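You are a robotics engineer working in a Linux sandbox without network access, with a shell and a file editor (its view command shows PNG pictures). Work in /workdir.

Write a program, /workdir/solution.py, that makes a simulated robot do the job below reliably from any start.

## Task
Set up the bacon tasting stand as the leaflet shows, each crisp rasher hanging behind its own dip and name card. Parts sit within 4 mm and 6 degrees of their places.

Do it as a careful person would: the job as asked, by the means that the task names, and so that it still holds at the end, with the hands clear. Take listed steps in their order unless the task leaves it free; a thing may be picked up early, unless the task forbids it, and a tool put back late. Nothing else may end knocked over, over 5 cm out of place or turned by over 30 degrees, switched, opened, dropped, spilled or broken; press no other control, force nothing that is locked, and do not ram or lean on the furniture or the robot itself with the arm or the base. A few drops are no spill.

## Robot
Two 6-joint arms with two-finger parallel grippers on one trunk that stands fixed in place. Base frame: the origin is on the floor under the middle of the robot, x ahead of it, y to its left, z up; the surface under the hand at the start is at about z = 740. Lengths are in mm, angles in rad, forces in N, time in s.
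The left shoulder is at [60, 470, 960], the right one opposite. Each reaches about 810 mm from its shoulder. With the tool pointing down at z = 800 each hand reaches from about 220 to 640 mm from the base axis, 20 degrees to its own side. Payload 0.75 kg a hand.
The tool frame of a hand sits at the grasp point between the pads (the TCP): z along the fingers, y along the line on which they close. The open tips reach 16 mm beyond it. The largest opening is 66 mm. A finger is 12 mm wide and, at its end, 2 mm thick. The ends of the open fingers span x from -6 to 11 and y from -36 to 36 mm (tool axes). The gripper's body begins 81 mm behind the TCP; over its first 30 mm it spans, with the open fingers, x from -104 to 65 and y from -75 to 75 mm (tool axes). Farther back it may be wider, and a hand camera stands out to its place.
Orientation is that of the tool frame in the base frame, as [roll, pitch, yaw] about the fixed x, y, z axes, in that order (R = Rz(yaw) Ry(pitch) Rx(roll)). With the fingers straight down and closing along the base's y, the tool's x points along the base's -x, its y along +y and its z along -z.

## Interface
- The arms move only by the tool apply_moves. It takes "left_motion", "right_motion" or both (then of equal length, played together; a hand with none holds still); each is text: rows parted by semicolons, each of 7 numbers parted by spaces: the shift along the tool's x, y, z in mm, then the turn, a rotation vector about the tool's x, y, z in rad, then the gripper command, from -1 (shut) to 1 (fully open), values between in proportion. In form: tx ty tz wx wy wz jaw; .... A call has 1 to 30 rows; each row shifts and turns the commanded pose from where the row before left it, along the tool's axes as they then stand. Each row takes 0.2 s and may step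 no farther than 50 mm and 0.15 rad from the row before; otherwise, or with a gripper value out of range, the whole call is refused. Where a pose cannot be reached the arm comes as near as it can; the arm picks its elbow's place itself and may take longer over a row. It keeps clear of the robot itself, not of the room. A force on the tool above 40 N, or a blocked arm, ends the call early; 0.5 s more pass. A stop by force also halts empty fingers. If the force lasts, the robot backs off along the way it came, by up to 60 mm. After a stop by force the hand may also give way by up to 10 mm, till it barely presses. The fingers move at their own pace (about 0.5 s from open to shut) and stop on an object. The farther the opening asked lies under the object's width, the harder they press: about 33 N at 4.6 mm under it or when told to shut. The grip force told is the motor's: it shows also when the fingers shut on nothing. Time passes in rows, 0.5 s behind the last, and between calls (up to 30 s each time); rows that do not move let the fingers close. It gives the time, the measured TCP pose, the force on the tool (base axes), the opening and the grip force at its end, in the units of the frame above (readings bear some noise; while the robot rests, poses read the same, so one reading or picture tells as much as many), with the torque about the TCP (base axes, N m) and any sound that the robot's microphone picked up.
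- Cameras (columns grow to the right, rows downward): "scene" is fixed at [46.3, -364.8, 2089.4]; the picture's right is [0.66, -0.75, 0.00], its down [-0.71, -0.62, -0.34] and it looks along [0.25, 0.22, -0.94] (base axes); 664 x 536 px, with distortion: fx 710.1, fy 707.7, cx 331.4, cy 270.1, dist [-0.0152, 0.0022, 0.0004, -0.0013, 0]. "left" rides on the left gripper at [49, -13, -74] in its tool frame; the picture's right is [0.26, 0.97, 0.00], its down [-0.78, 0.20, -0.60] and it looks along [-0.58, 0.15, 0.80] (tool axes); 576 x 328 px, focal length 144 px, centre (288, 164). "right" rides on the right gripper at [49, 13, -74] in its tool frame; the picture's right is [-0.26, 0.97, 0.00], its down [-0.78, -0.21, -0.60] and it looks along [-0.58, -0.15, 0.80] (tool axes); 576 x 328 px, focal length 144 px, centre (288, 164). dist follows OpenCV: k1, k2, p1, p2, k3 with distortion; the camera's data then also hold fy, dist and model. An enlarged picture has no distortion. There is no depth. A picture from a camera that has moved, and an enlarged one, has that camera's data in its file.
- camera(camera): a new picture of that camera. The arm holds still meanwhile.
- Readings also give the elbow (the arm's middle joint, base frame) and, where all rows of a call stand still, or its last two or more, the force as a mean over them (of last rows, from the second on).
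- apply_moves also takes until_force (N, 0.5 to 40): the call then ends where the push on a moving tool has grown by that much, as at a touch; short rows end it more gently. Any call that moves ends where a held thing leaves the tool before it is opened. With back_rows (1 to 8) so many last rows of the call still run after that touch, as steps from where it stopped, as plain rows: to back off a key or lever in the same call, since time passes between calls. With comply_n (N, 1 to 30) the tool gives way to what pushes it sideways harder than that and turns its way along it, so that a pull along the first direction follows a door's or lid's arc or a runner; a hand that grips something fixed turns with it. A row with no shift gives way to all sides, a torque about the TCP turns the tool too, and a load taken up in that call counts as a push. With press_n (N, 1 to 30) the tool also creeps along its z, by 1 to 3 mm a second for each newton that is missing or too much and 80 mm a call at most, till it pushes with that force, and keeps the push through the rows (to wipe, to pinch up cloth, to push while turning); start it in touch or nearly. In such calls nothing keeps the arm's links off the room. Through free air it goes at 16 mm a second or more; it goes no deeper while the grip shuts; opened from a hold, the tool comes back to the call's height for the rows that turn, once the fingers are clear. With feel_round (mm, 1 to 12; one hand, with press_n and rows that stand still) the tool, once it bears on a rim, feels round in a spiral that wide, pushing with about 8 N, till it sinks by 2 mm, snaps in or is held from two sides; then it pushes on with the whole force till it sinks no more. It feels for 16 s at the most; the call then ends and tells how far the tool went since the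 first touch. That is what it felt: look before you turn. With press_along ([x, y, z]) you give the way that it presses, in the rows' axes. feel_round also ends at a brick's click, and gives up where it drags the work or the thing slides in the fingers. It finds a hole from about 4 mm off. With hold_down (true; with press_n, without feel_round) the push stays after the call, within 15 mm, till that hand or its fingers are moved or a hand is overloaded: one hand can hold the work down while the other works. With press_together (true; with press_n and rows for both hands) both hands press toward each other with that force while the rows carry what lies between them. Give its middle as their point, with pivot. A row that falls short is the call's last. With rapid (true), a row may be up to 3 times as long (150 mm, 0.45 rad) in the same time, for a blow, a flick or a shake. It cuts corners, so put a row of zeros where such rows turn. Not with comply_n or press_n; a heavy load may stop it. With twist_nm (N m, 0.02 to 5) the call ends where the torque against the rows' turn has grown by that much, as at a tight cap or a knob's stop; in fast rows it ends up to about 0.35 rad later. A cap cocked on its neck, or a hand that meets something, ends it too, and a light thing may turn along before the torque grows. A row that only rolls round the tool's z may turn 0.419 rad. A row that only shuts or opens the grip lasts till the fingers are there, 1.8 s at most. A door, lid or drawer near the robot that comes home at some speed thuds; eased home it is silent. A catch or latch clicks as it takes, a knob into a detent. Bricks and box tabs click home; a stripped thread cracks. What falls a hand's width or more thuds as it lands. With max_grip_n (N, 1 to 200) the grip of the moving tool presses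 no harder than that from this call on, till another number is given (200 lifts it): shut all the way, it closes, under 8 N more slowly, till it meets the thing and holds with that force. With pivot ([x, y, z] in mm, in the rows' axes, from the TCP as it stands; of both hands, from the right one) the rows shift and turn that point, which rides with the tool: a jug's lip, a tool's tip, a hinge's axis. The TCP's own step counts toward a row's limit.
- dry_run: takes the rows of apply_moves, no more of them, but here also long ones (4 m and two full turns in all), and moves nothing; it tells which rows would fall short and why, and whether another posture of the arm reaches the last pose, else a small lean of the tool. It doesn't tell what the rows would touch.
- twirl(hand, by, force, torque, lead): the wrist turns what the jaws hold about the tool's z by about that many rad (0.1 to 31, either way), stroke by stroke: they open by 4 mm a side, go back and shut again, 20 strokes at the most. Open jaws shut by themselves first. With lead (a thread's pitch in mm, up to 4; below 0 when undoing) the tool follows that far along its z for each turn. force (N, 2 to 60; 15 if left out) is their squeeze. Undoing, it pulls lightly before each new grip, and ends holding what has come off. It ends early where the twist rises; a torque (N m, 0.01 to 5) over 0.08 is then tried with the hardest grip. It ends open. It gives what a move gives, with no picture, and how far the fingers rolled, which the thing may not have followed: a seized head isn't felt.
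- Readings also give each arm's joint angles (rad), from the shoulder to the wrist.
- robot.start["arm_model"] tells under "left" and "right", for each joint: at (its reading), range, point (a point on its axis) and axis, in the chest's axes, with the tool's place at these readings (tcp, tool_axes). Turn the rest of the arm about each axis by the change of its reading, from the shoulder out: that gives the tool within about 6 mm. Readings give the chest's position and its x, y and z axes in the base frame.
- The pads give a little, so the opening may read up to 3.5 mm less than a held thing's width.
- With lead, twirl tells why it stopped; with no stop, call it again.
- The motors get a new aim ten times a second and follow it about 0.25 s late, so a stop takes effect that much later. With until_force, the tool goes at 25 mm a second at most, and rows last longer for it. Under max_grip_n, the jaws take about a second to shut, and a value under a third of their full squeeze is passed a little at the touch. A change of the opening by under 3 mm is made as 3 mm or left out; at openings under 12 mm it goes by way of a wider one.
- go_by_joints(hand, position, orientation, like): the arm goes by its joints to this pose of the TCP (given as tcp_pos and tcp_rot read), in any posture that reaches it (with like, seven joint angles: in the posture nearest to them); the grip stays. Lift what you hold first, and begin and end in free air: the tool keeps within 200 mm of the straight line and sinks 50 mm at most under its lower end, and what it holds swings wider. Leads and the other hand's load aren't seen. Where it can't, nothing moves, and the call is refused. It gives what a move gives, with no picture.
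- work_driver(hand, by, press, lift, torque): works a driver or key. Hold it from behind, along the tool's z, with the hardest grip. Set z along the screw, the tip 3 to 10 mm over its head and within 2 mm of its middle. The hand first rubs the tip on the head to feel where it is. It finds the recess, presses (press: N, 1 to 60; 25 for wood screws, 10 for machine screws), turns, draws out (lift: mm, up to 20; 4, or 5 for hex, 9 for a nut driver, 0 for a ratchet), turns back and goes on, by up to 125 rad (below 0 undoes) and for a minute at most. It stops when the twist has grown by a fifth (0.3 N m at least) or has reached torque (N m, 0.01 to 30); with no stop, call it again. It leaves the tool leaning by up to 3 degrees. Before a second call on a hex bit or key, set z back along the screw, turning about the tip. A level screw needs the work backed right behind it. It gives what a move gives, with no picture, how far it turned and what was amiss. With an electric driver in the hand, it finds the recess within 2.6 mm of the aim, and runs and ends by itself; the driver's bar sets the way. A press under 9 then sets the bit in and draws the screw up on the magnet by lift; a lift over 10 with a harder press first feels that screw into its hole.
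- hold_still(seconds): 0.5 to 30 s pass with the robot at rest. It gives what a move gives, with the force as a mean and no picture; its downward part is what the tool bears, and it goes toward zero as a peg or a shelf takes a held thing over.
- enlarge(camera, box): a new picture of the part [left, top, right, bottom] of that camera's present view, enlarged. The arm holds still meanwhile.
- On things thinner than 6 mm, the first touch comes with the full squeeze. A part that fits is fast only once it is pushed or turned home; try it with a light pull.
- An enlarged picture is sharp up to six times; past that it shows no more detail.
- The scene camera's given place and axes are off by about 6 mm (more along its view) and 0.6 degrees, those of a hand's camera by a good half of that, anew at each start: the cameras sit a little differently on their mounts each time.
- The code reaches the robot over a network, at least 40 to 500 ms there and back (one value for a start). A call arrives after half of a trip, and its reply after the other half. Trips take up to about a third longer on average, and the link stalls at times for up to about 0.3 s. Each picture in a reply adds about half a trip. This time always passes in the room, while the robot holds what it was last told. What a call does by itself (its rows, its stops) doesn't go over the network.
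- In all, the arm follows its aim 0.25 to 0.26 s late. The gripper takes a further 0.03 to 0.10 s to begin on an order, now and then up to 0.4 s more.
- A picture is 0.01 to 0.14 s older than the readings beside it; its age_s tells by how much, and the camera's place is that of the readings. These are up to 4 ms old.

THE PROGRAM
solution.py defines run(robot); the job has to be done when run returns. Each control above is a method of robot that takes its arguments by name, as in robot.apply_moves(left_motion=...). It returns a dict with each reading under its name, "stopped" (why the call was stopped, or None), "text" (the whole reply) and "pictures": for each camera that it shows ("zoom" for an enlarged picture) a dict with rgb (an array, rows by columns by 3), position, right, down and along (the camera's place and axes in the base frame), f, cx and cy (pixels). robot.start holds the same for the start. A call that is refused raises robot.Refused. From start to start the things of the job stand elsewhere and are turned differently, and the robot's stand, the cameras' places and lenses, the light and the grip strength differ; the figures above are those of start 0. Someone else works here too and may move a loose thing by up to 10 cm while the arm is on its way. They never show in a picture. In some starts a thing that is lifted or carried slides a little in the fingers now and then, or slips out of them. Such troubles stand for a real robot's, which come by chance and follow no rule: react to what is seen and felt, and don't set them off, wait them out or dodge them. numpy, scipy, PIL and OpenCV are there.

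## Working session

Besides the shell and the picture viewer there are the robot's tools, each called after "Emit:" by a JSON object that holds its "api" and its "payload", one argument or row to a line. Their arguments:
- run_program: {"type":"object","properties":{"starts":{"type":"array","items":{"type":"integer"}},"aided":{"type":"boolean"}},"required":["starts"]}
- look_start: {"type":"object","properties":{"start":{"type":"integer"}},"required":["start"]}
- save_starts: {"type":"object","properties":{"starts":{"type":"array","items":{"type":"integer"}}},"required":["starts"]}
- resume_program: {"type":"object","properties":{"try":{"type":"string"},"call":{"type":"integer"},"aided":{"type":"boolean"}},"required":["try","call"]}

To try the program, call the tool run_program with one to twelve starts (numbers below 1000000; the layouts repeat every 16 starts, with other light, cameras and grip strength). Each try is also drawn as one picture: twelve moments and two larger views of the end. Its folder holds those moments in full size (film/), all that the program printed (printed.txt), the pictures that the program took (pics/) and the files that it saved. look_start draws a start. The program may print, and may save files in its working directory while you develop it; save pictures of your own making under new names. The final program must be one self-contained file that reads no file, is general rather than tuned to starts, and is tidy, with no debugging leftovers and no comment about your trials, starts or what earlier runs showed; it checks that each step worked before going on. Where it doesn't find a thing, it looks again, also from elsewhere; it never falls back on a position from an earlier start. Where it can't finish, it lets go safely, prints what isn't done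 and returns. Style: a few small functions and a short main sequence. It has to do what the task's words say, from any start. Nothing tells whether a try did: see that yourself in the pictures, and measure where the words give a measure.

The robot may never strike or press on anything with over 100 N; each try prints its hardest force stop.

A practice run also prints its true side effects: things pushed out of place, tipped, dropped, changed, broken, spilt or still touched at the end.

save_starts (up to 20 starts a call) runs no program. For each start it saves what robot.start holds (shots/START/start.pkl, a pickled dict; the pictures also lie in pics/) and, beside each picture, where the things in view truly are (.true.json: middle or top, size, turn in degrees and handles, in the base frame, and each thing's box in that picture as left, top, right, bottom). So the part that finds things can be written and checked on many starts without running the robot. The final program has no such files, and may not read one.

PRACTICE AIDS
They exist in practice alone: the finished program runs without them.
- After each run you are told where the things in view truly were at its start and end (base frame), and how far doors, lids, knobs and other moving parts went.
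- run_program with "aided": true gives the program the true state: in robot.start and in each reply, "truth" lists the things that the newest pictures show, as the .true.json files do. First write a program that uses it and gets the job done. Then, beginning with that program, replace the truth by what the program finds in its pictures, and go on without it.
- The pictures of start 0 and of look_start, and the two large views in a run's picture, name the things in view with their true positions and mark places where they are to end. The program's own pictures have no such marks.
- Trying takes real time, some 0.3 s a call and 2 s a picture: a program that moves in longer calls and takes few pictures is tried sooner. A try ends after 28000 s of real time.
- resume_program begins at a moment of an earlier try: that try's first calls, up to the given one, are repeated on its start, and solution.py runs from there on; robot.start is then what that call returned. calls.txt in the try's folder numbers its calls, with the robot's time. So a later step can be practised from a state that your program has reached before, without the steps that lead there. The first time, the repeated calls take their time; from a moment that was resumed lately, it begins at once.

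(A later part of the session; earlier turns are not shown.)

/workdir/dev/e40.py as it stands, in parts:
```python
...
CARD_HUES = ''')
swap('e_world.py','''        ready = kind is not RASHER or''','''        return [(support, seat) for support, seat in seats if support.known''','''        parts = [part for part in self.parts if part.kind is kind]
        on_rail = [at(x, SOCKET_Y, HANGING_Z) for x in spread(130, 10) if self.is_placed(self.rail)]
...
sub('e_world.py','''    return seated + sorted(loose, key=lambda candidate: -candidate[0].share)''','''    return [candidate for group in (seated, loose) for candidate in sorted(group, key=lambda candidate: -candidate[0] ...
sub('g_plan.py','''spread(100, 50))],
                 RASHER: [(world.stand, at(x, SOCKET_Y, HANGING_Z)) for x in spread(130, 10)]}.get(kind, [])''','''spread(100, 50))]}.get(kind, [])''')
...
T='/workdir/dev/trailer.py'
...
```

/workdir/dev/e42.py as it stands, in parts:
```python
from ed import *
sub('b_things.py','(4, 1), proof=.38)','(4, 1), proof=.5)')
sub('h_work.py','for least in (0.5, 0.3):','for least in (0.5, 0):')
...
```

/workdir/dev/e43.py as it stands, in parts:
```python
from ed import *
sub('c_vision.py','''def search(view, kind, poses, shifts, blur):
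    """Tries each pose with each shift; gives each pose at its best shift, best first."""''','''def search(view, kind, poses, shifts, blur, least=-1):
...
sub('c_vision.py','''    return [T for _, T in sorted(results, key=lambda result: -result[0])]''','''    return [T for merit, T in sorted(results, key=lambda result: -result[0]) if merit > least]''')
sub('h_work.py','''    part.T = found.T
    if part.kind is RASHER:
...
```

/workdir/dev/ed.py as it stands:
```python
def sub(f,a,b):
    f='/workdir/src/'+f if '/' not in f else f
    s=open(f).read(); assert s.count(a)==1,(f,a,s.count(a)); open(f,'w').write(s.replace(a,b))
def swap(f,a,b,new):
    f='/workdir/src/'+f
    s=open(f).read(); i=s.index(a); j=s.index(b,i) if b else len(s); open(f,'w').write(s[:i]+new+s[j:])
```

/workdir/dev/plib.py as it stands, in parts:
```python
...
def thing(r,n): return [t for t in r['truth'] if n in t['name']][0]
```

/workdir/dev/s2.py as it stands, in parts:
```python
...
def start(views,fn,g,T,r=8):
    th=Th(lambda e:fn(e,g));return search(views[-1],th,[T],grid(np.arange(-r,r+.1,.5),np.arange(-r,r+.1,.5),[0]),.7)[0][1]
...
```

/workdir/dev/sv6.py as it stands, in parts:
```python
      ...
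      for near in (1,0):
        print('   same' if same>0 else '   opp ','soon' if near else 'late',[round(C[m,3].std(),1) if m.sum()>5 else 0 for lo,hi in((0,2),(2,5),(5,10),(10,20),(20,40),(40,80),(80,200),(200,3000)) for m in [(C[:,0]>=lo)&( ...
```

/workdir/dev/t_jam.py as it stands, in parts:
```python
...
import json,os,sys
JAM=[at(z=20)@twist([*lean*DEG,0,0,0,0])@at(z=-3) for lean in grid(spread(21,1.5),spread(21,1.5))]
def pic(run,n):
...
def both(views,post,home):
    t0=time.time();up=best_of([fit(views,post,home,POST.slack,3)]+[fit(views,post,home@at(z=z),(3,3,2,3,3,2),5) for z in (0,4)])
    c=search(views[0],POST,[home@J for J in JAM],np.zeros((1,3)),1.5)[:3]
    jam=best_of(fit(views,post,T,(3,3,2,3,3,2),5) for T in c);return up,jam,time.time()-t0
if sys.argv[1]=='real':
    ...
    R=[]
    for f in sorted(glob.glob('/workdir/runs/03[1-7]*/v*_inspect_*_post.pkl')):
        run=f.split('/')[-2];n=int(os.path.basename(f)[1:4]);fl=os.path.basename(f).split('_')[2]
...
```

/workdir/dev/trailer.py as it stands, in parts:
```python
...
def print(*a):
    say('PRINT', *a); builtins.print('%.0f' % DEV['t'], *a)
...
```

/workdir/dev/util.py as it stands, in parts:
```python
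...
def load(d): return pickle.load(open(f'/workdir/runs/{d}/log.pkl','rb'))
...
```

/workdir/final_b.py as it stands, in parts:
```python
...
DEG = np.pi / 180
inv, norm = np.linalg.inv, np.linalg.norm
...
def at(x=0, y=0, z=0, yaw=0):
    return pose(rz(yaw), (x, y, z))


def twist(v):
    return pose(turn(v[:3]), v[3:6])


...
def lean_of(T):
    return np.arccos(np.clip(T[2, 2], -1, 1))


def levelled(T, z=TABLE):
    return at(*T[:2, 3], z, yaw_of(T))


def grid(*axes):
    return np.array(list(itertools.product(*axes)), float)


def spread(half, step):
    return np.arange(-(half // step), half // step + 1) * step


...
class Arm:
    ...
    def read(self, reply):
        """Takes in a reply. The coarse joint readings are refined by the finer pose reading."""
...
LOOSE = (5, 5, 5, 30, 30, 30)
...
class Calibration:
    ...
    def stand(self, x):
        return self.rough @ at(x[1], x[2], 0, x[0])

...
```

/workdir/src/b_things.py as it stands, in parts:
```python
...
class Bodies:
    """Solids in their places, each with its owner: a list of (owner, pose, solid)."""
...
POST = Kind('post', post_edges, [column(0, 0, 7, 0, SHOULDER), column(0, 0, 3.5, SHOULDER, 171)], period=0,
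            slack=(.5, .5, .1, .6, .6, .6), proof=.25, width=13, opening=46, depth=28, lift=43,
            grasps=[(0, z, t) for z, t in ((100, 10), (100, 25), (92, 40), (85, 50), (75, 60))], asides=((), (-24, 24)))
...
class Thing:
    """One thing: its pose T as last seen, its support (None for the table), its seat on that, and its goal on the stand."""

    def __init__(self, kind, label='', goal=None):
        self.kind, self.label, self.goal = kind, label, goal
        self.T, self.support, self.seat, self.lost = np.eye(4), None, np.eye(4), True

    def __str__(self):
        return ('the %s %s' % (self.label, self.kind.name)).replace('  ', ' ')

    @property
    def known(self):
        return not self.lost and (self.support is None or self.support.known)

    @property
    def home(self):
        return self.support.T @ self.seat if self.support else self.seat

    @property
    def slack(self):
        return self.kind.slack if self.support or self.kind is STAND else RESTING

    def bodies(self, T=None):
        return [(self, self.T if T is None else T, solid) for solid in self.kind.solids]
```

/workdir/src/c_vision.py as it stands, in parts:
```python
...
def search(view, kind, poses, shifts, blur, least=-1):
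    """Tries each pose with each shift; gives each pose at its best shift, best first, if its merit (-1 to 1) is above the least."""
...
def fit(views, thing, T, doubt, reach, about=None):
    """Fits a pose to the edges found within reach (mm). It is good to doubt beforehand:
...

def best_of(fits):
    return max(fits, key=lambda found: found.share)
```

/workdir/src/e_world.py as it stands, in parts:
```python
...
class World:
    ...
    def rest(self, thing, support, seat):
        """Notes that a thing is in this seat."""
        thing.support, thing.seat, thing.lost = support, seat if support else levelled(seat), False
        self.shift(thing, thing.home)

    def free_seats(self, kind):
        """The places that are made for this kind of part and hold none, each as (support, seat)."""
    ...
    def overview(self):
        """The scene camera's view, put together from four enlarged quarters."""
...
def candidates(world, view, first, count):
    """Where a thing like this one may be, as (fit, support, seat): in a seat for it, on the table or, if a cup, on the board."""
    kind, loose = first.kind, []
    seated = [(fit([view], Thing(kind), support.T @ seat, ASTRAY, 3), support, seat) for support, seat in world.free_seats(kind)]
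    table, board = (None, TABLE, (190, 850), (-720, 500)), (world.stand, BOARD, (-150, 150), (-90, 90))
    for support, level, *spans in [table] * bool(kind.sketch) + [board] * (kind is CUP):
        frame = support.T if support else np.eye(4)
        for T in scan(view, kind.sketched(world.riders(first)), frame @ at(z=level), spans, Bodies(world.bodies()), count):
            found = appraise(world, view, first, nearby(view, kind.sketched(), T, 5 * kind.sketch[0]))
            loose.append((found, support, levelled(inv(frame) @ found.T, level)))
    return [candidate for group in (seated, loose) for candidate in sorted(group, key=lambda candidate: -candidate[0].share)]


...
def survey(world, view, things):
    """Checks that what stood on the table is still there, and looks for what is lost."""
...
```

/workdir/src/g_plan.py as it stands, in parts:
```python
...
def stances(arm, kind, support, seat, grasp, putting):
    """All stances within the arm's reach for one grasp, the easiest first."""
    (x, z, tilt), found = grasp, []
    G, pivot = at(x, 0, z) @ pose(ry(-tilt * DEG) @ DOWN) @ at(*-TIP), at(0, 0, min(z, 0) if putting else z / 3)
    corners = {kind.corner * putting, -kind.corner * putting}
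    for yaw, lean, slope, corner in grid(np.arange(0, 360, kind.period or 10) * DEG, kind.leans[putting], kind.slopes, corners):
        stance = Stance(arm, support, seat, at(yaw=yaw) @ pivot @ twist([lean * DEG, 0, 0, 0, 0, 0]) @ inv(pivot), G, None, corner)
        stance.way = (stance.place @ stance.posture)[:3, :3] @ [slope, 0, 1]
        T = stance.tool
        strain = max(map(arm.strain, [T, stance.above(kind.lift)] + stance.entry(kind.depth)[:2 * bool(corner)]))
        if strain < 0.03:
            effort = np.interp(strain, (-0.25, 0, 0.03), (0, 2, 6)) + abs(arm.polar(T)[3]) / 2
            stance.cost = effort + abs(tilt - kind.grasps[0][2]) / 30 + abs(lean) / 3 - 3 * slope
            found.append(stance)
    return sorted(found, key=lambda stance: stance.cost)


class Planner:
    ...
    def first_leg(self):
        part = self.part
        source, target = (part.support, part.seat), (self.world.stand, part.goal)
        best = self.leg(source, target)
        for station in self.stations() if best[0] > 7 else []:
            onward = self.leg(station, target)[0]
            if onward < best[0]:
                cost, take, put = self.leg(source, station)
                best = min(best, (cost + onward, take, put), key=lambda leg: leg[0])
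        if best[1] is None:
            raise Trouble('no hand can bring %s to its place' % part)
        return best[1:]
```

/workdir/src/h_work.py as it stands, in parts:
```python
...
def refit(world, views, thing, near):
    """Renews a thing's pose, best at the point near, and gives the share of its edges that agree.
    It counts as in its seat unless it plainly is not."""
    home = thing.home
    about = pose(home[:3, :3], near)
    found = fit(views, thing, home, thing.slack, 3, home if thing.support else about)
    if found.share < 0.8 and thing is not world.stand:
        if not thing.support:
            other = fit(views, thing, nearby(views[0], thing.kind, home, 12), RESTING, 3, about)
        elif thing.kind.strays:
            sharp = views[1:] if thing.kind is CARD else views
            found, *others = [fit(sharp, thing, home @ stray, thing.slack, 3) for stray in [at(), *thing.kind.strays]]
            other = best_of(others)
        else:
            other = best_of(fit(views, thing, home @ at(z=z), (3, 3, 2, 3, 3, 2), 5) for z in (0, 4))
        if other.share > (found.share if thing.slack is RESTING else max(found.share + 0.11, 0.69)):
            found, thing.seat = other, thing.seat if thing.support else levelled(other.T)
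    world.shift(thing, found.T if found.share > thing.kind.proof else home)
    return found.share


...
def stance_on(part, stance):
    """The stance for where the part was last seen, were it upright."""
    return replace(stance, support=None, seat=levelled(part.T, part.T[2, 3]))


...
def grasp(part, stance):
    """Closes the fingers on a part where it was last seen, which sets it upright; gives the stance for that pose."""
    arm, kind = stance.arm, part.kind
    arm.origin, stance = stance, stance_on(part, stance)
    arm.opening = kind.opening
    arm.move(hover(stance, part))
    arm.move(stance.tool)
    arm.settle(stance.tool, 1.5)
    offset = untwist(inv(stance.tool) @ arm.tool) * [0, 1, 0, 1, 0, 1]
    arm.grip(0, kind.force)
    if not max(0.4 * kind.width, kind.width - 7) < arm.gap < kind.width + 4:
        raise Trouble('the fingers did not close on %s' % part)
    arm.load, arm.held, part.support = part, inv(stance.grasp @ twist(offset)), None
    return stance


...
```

View /workdir/tmp/a.png

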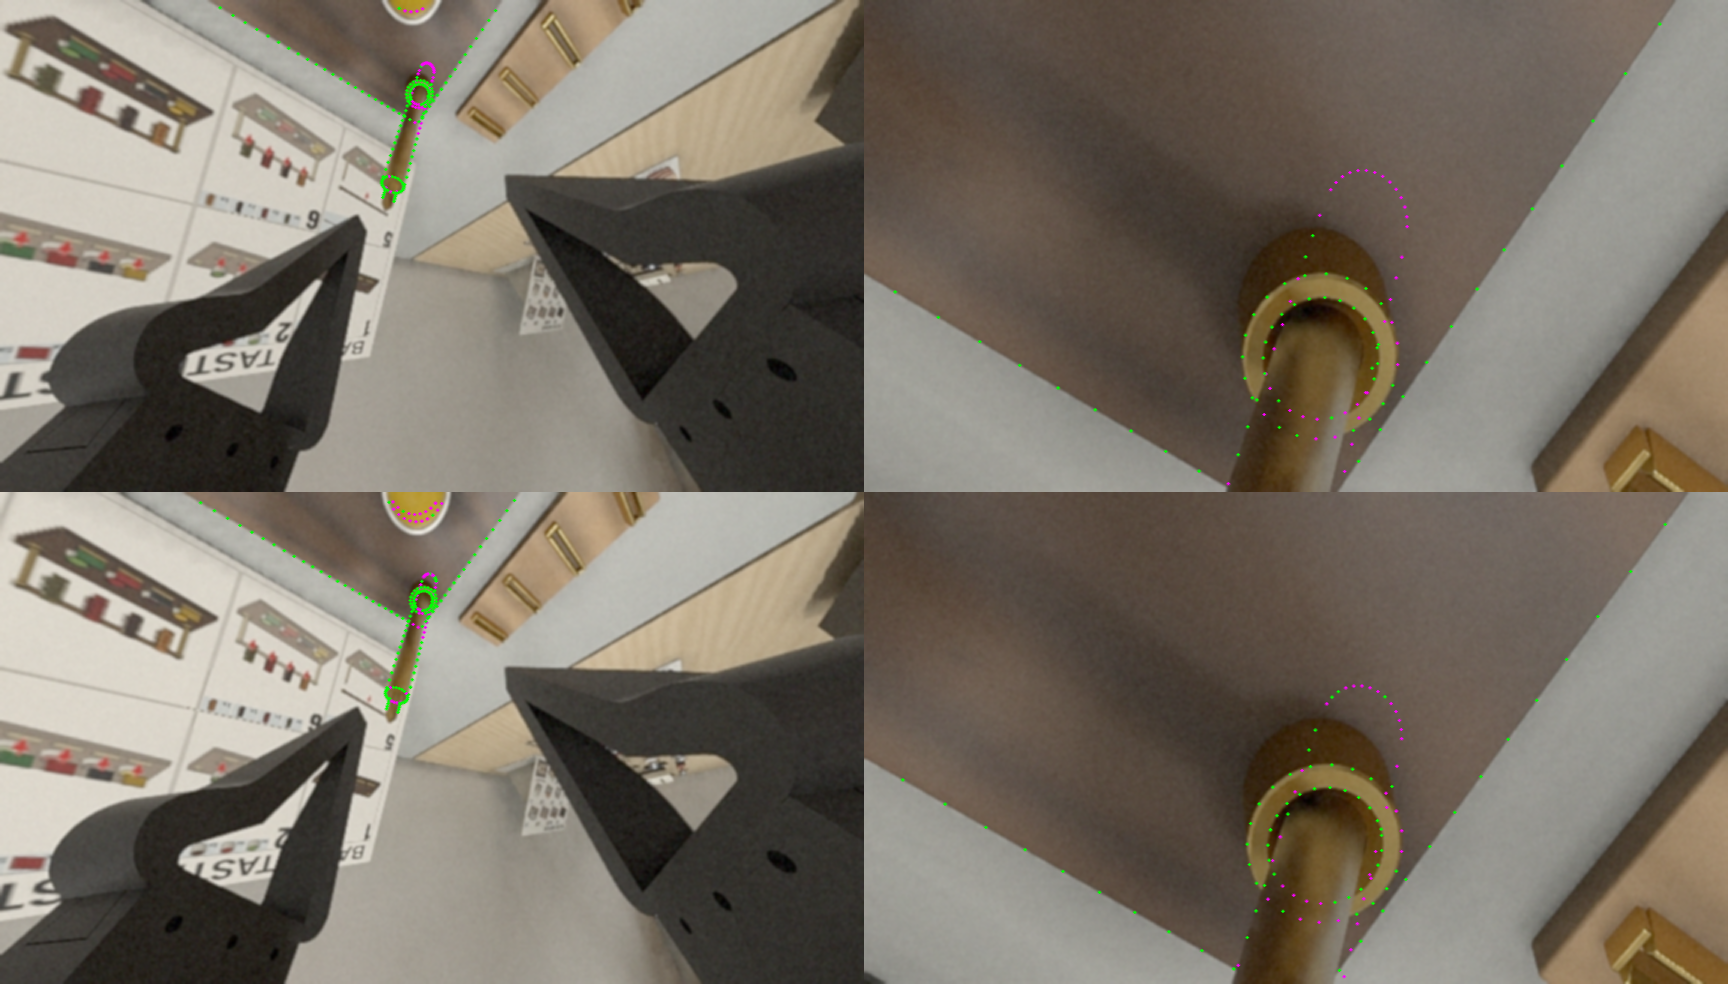

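```bash
cd /workdir/dev && python - <<'EOF'
s=open('t_jam.py').read()
s=s.replace("JAM=[at(z=20)@twist([*lean*DEG,0,0,0,0])@at(z=-3) for","JAM=[twist([*lean*DEG,0,0,0,19]) for")
s=s.replace("jam=best_of(fit(views,post,T,(3,3,2,3,3,2),5) for T in c)","jam=best_of(fit(views,post,T,(1,1,.1,.3,.3,.5),2) for T in c[:1])")
s=s.replace("03[1-7]*","03[4-7]*")
open('t_jam.py','w').write(s)
EOF
OMP_NUM_THREADS=1 python t_jam.py real & OMP_NUM_THREADS=1 python t_jam.py up; wait
```

```text
457 stand 0.78 up 0.81 jam 0.40 0.9s lean 10.9 mid [490.3  89.5 850.9] [-0.3 -0.2 19. ]
486 stand 0.82 up 0.18 jam 0.52 0.6s lean 15.4 mid [501.   77.6 849.2] [-0.1 -0.  18.8]
509 stand 0.79 up 0.22 jam 0.57 0.5s lean 15.5 mid [501.1  77.8 849.2] [-0.4 -0.1 18.8]
532 stand 0.76 up 0.22 jam 0.61 0.4s lean 15.4 mid [501.2  77.8 849.1] [-0.2 -0.  18.7]
46 [0.49 0.51 0.57 0.63]
[[ 0.51  0.47 13.36 18.88]
 [ 0.61  0.48  4.93 19.03]
 [ 0.56  0.41  4.41 18.98]
 [ 0.49  0.32  4.54 18.97]
 [ 0.61  0.44  3.06 18.83]
 [ 0.58  0.41 15.38 19.05]
 [ 0.54  0.36  3.17 18.88]
 [ 0.57  0.38  2.78 18.87]]
```

View /workdir/tmp/a.png

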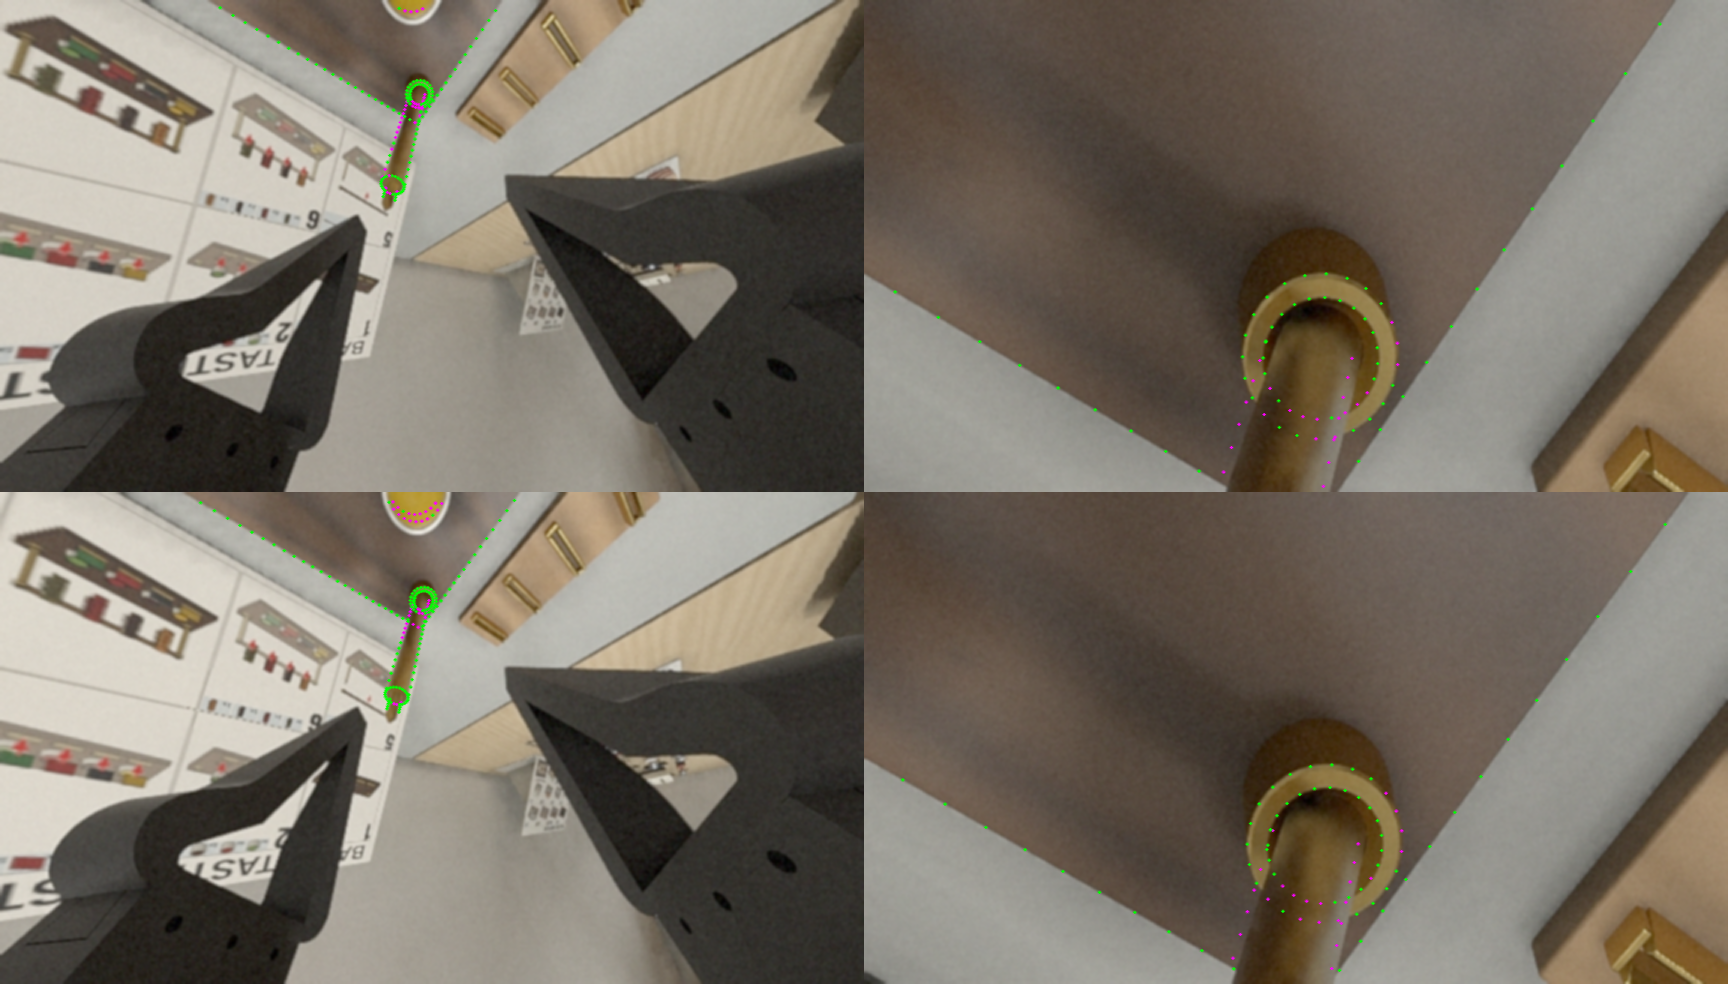

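```bash
cd /workdir/dev && cp -r ../src ../src_b && cat > e44.py <<'EOF'
from ed import *
sub('b_things.py','''    def bodies(self, T=None):
        return [(self, self.T''','''    @property
    def is_stuck(self):
        """Whether it is a post that has caught askew in the mouth of its seat."""
        return self.kind is POST and (inv(self.home) @ self.T)[2, 3] > 12

    def bodies(self, T=None):
        return [(self, self.T''')
sub('c_vision.py','''def best_of(fits):''','''def fit_stuck(views, post, T):
    """Fits a post as caught askew in the mouth of the seat at T."""
    poses = [T @ twist([*lean * DEG, 0, 0, 0, 19]) for lean in grid(spread(21, 1.5), spread(21, 1.5))]
    return fit(views, post, search(views[0], POST, poses, np.zeros((1, 3)), 1.5)[0], (1, 1, .1, .3, .3, .5), 2)


def best_of(fits):''')
sub('e_world.py','''for support, seat in world.free_seats(kind)]
    table, board''','''for support, seat in world.free_seats(kind)]
    seated += [(fit_stuck([view], Thing(kind), support.T @ seat), support, seat) for _, support, seat in seated if kind is POST]
    table, board''')
sub('g_plan.py','abs(lean) / 3 - 3 * slope','round(abs(T[2, 1]) / DEG) / 3 - 3 * slope')
sub('g_plan.py','''        source, target = (part.support, part.seat), (self.world.stand, part.goal)''','''        source = part.support, inv(part.support.T) @ part.T if part.is_stuck else part.seat
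        target = self.world.stand, part.goal''')
sub('h_work.py','''            found, thing.seat = other, thing.seat if thing.support else levelled(other.T)
''','''            found, thing.seat = other, thing.seat if thing.support else levelled(other.T)
        if thing.kind is POST and (stuck := fit_stuck(views, thing, home)).share > max(found.share, other.share) + 0.11:
            found = stuck
''')
sub('h_work.py','''    """The stance for where the part was last seen, were it upright."""
    return replace(stance, support=None, seat=levelled(part.T, part.T[2, 3]))''','''    """The stance for where the part was last seen; unless it is stuck, the fingers will set it upright."""
    return replace(stance, support=None, seat=part.T if part.is_stuck else levelled(part.T, part.T[2, 3]))''')
sub('h_work.py','''where it was last seen, which sets it upright; gives''','''where it was last seen; gives''')
EOF
PYTHONPATH=. python e44.py; cat > t1.py <<'EOF'
from lib import *
import json
def pic(run,n):
    f=glob.glob(f'/workdir/runs/{run}/pics/{n:03d}_*.png')[0];d=json.load(open(f[:-3]+'json'));d['rgb']=cv2.imread(f)[:,:,::-1].copy();return d
class Rob:
    def __init__(s,n):s.start=pickle.load(open('../shots/5/start.pkl','rb'));s.start['pictures']['scene']=pic('040_start117',0);s.n=n
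    def enlarge(s,**k):s.n+=1;return dict(pictures=dict(zoom=pic('040_start117',s.n-1)))
ims=[]
for n in (468,492,538):
    w=World(Rob(n));v=w.overview()
    for t in w.parts:t.support=None;t.lost=True
    for it in range(2):
        v.bodies=Bodies(w.bodies());w.stand.lost=True;survey(w,v,[w.stand]);f=fit([v],w.stand,w.stand.T,LOOSE,4);v.T=w.scene_pose=levelled(f.T)@inv(f.T)@v.T
    survey(w,v,w.fixtures+w.steps[0]);w.rest(w.posts[0],w.fixtures[3],at(27,0,4));w.posts[0].lost=True
    print(n,[t.known for t in w.fixtures],[(str(s)[4:9],seat[0,3],round(f.share,2),round(lean_of(f.T)/DEG)) for f,s,seat in candidates(w,v,w.posts[1],6)])
EOF
python t1.py | sed 's/np.float64//g'
```

```text
468 [True, True, True, True, True] [('stand', (-168.0), (0.47), 16), ('post ', (-27.0), (0.44), 2), ('post ', (-27.0), (0.42), 1), ('stand', (168.0), (0.32), 21), ('post ', (27.0), (0.29), 21), ('post ', (27.0), (0.15), 1), ('stand', (168.0), (0.05), 1), ('stand', (-168.0), (0.02), 0)]
492 [True, True, True, True, True] [('stand', (-168.0), (0.51), 16), ('post ', (-27.0), (0.42), 0), ('post ', (-27.0), (0.4), 2), ('stand', (168.0), (0.34), 21), ('post ', (27.0), (0.29), 21), ('post ', (27.0), (0.13), 1), ('stand', (168.0), (0.05), 2), ('stand', (-168.0), (0.04), 0)]
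538 [True, True, True, True, True] [('stand', (-168.0), (0.51), 16), ('post ', (-27.0), (0.44), 1), ('post ', (-27.0), (0.42), 2), ('post ', (27.0), (0.36), 21), ('stand', (168.0), (0.27), 22), ('post ', (27.0), (0.13), 0), ('stand', (168.0), (0.07), 1), ('stand', (-168.0), (0.02), 0)]
```

```bash
cd /workdir && cmp solution.py final_b.py && echo same; ls; ls runs | tail -20; cat build.sh; wc -l src/*.py; diff -r src src_b | head -150
```

```text
same
__pycache__
build.sh
dev
final_a.py
final_b.py
pics
runs
shots
solution.py
src
src_b
start0
tmp
036_start104
037_start104
037_start119
037_start120
038_start106
038_start107
038_start108
038_start109
038_start136
039_start110
039_start111
039_start112
039_start113
039_start135
040_start114
040_start115
040_start116
040_start117
040_start118
040_start121
#!/bin/bash
cd /workdir; cat src/[a-z]_*.py > solution.py
[ "$1" = dev ] && cat dev/trailer.py >> solution.py
[ -n "$2" ] && cat "$2" >> solution.py
python -m py_compile solution.py && wc -l solution.py
  110 src/a_base.py
  308 src/b_things.py
  165 src/c_vision.py
  176 src/d_arm.py
  185 src/e_world.py
  184 src/f_travel.py
  128 src/g_plan.py
  309 src/h_work.py
 1565 total
diff -r src/b_things.py src_b/b_things.py
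302,306d301
<     @property
<     def is_stuck(self):
<         """Whether it is a post that has caught askew in the mouth of its seat."""
<         return self.kind is POST and (inv(self.home) @ self.T)[2, 3] > 12
< 
diff -r src/c_vision.py src_b/c_vision.py
158,163d157
< def fit_stuck(views, post, T):
<     """Fits a post as caught askew in the mouth of the seat at T."""
<     poses = [T @ twist([*lean * DEG, 0, 0, 0, 19]) for lean in grid(spread(21, 1.5), spread(21, 1.5))]
<     return fit(views, post, search(views[0], POST, poses, np.zeros((1, 3)), 1.5)[0], (1, 1, .1, .3, .3, .5), 2)
< 
< 
diff -r src/e_world.py src_b/e_world.py
144d143
<     seated += [(fit_stuck([view], Thing(kind), support.T @ seat), support, seat) for _, support, seat in seated if kind is POST]
diff -r src/g_plan.py src_b/g_plan.py
67c67
<             stance.cost = effort + abs(tilt - kind.grasps[0][2]) / 30 + round(abs(T[2, 1]) / DEG) / 3 - 3 * slope
---
>             stance.cost = effort + abs(tilt - kind.grasps[0][2]) / 30 + abs(lean) / 3 - 3 * slope
118,119c118
<         source = part.support, inv(part.support.T) @ part.T if part.is_stuck else part.seat
<         target = self.world.stand, part.goal
---
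>         source, target = (part.support, part.seat), (self.world.stand, part.goal)
diff -r src/h_work.py src_b/h_work.py
29,30d28
<         if thing.kind is POST and (stuck := fit_stuck(views, thing, home)).share > max(found.share, other.share) + 0.11:
<             found = stuck
107,108c105,106
<     """The stance for where the part was last seen; unless it is stuck, the fingers will set it upright."""
<     return replace(stance, support=None, seat=part.T if part.is_stuck else levelled(part.T, part.T[2, 3]))
---
>     """The stance for where the part was last seen, were it upright."""
>     return replace(stance, support=None, seat=levelled(part.T, part.T[2, 3]))
118c116
<     """Closes the fingers on a part where it was last seen; gives the stance for that pose."""
---
>     """Closes the fingers on a part where it was last seen, which sets it upright; gives the stance for that pose."""
```

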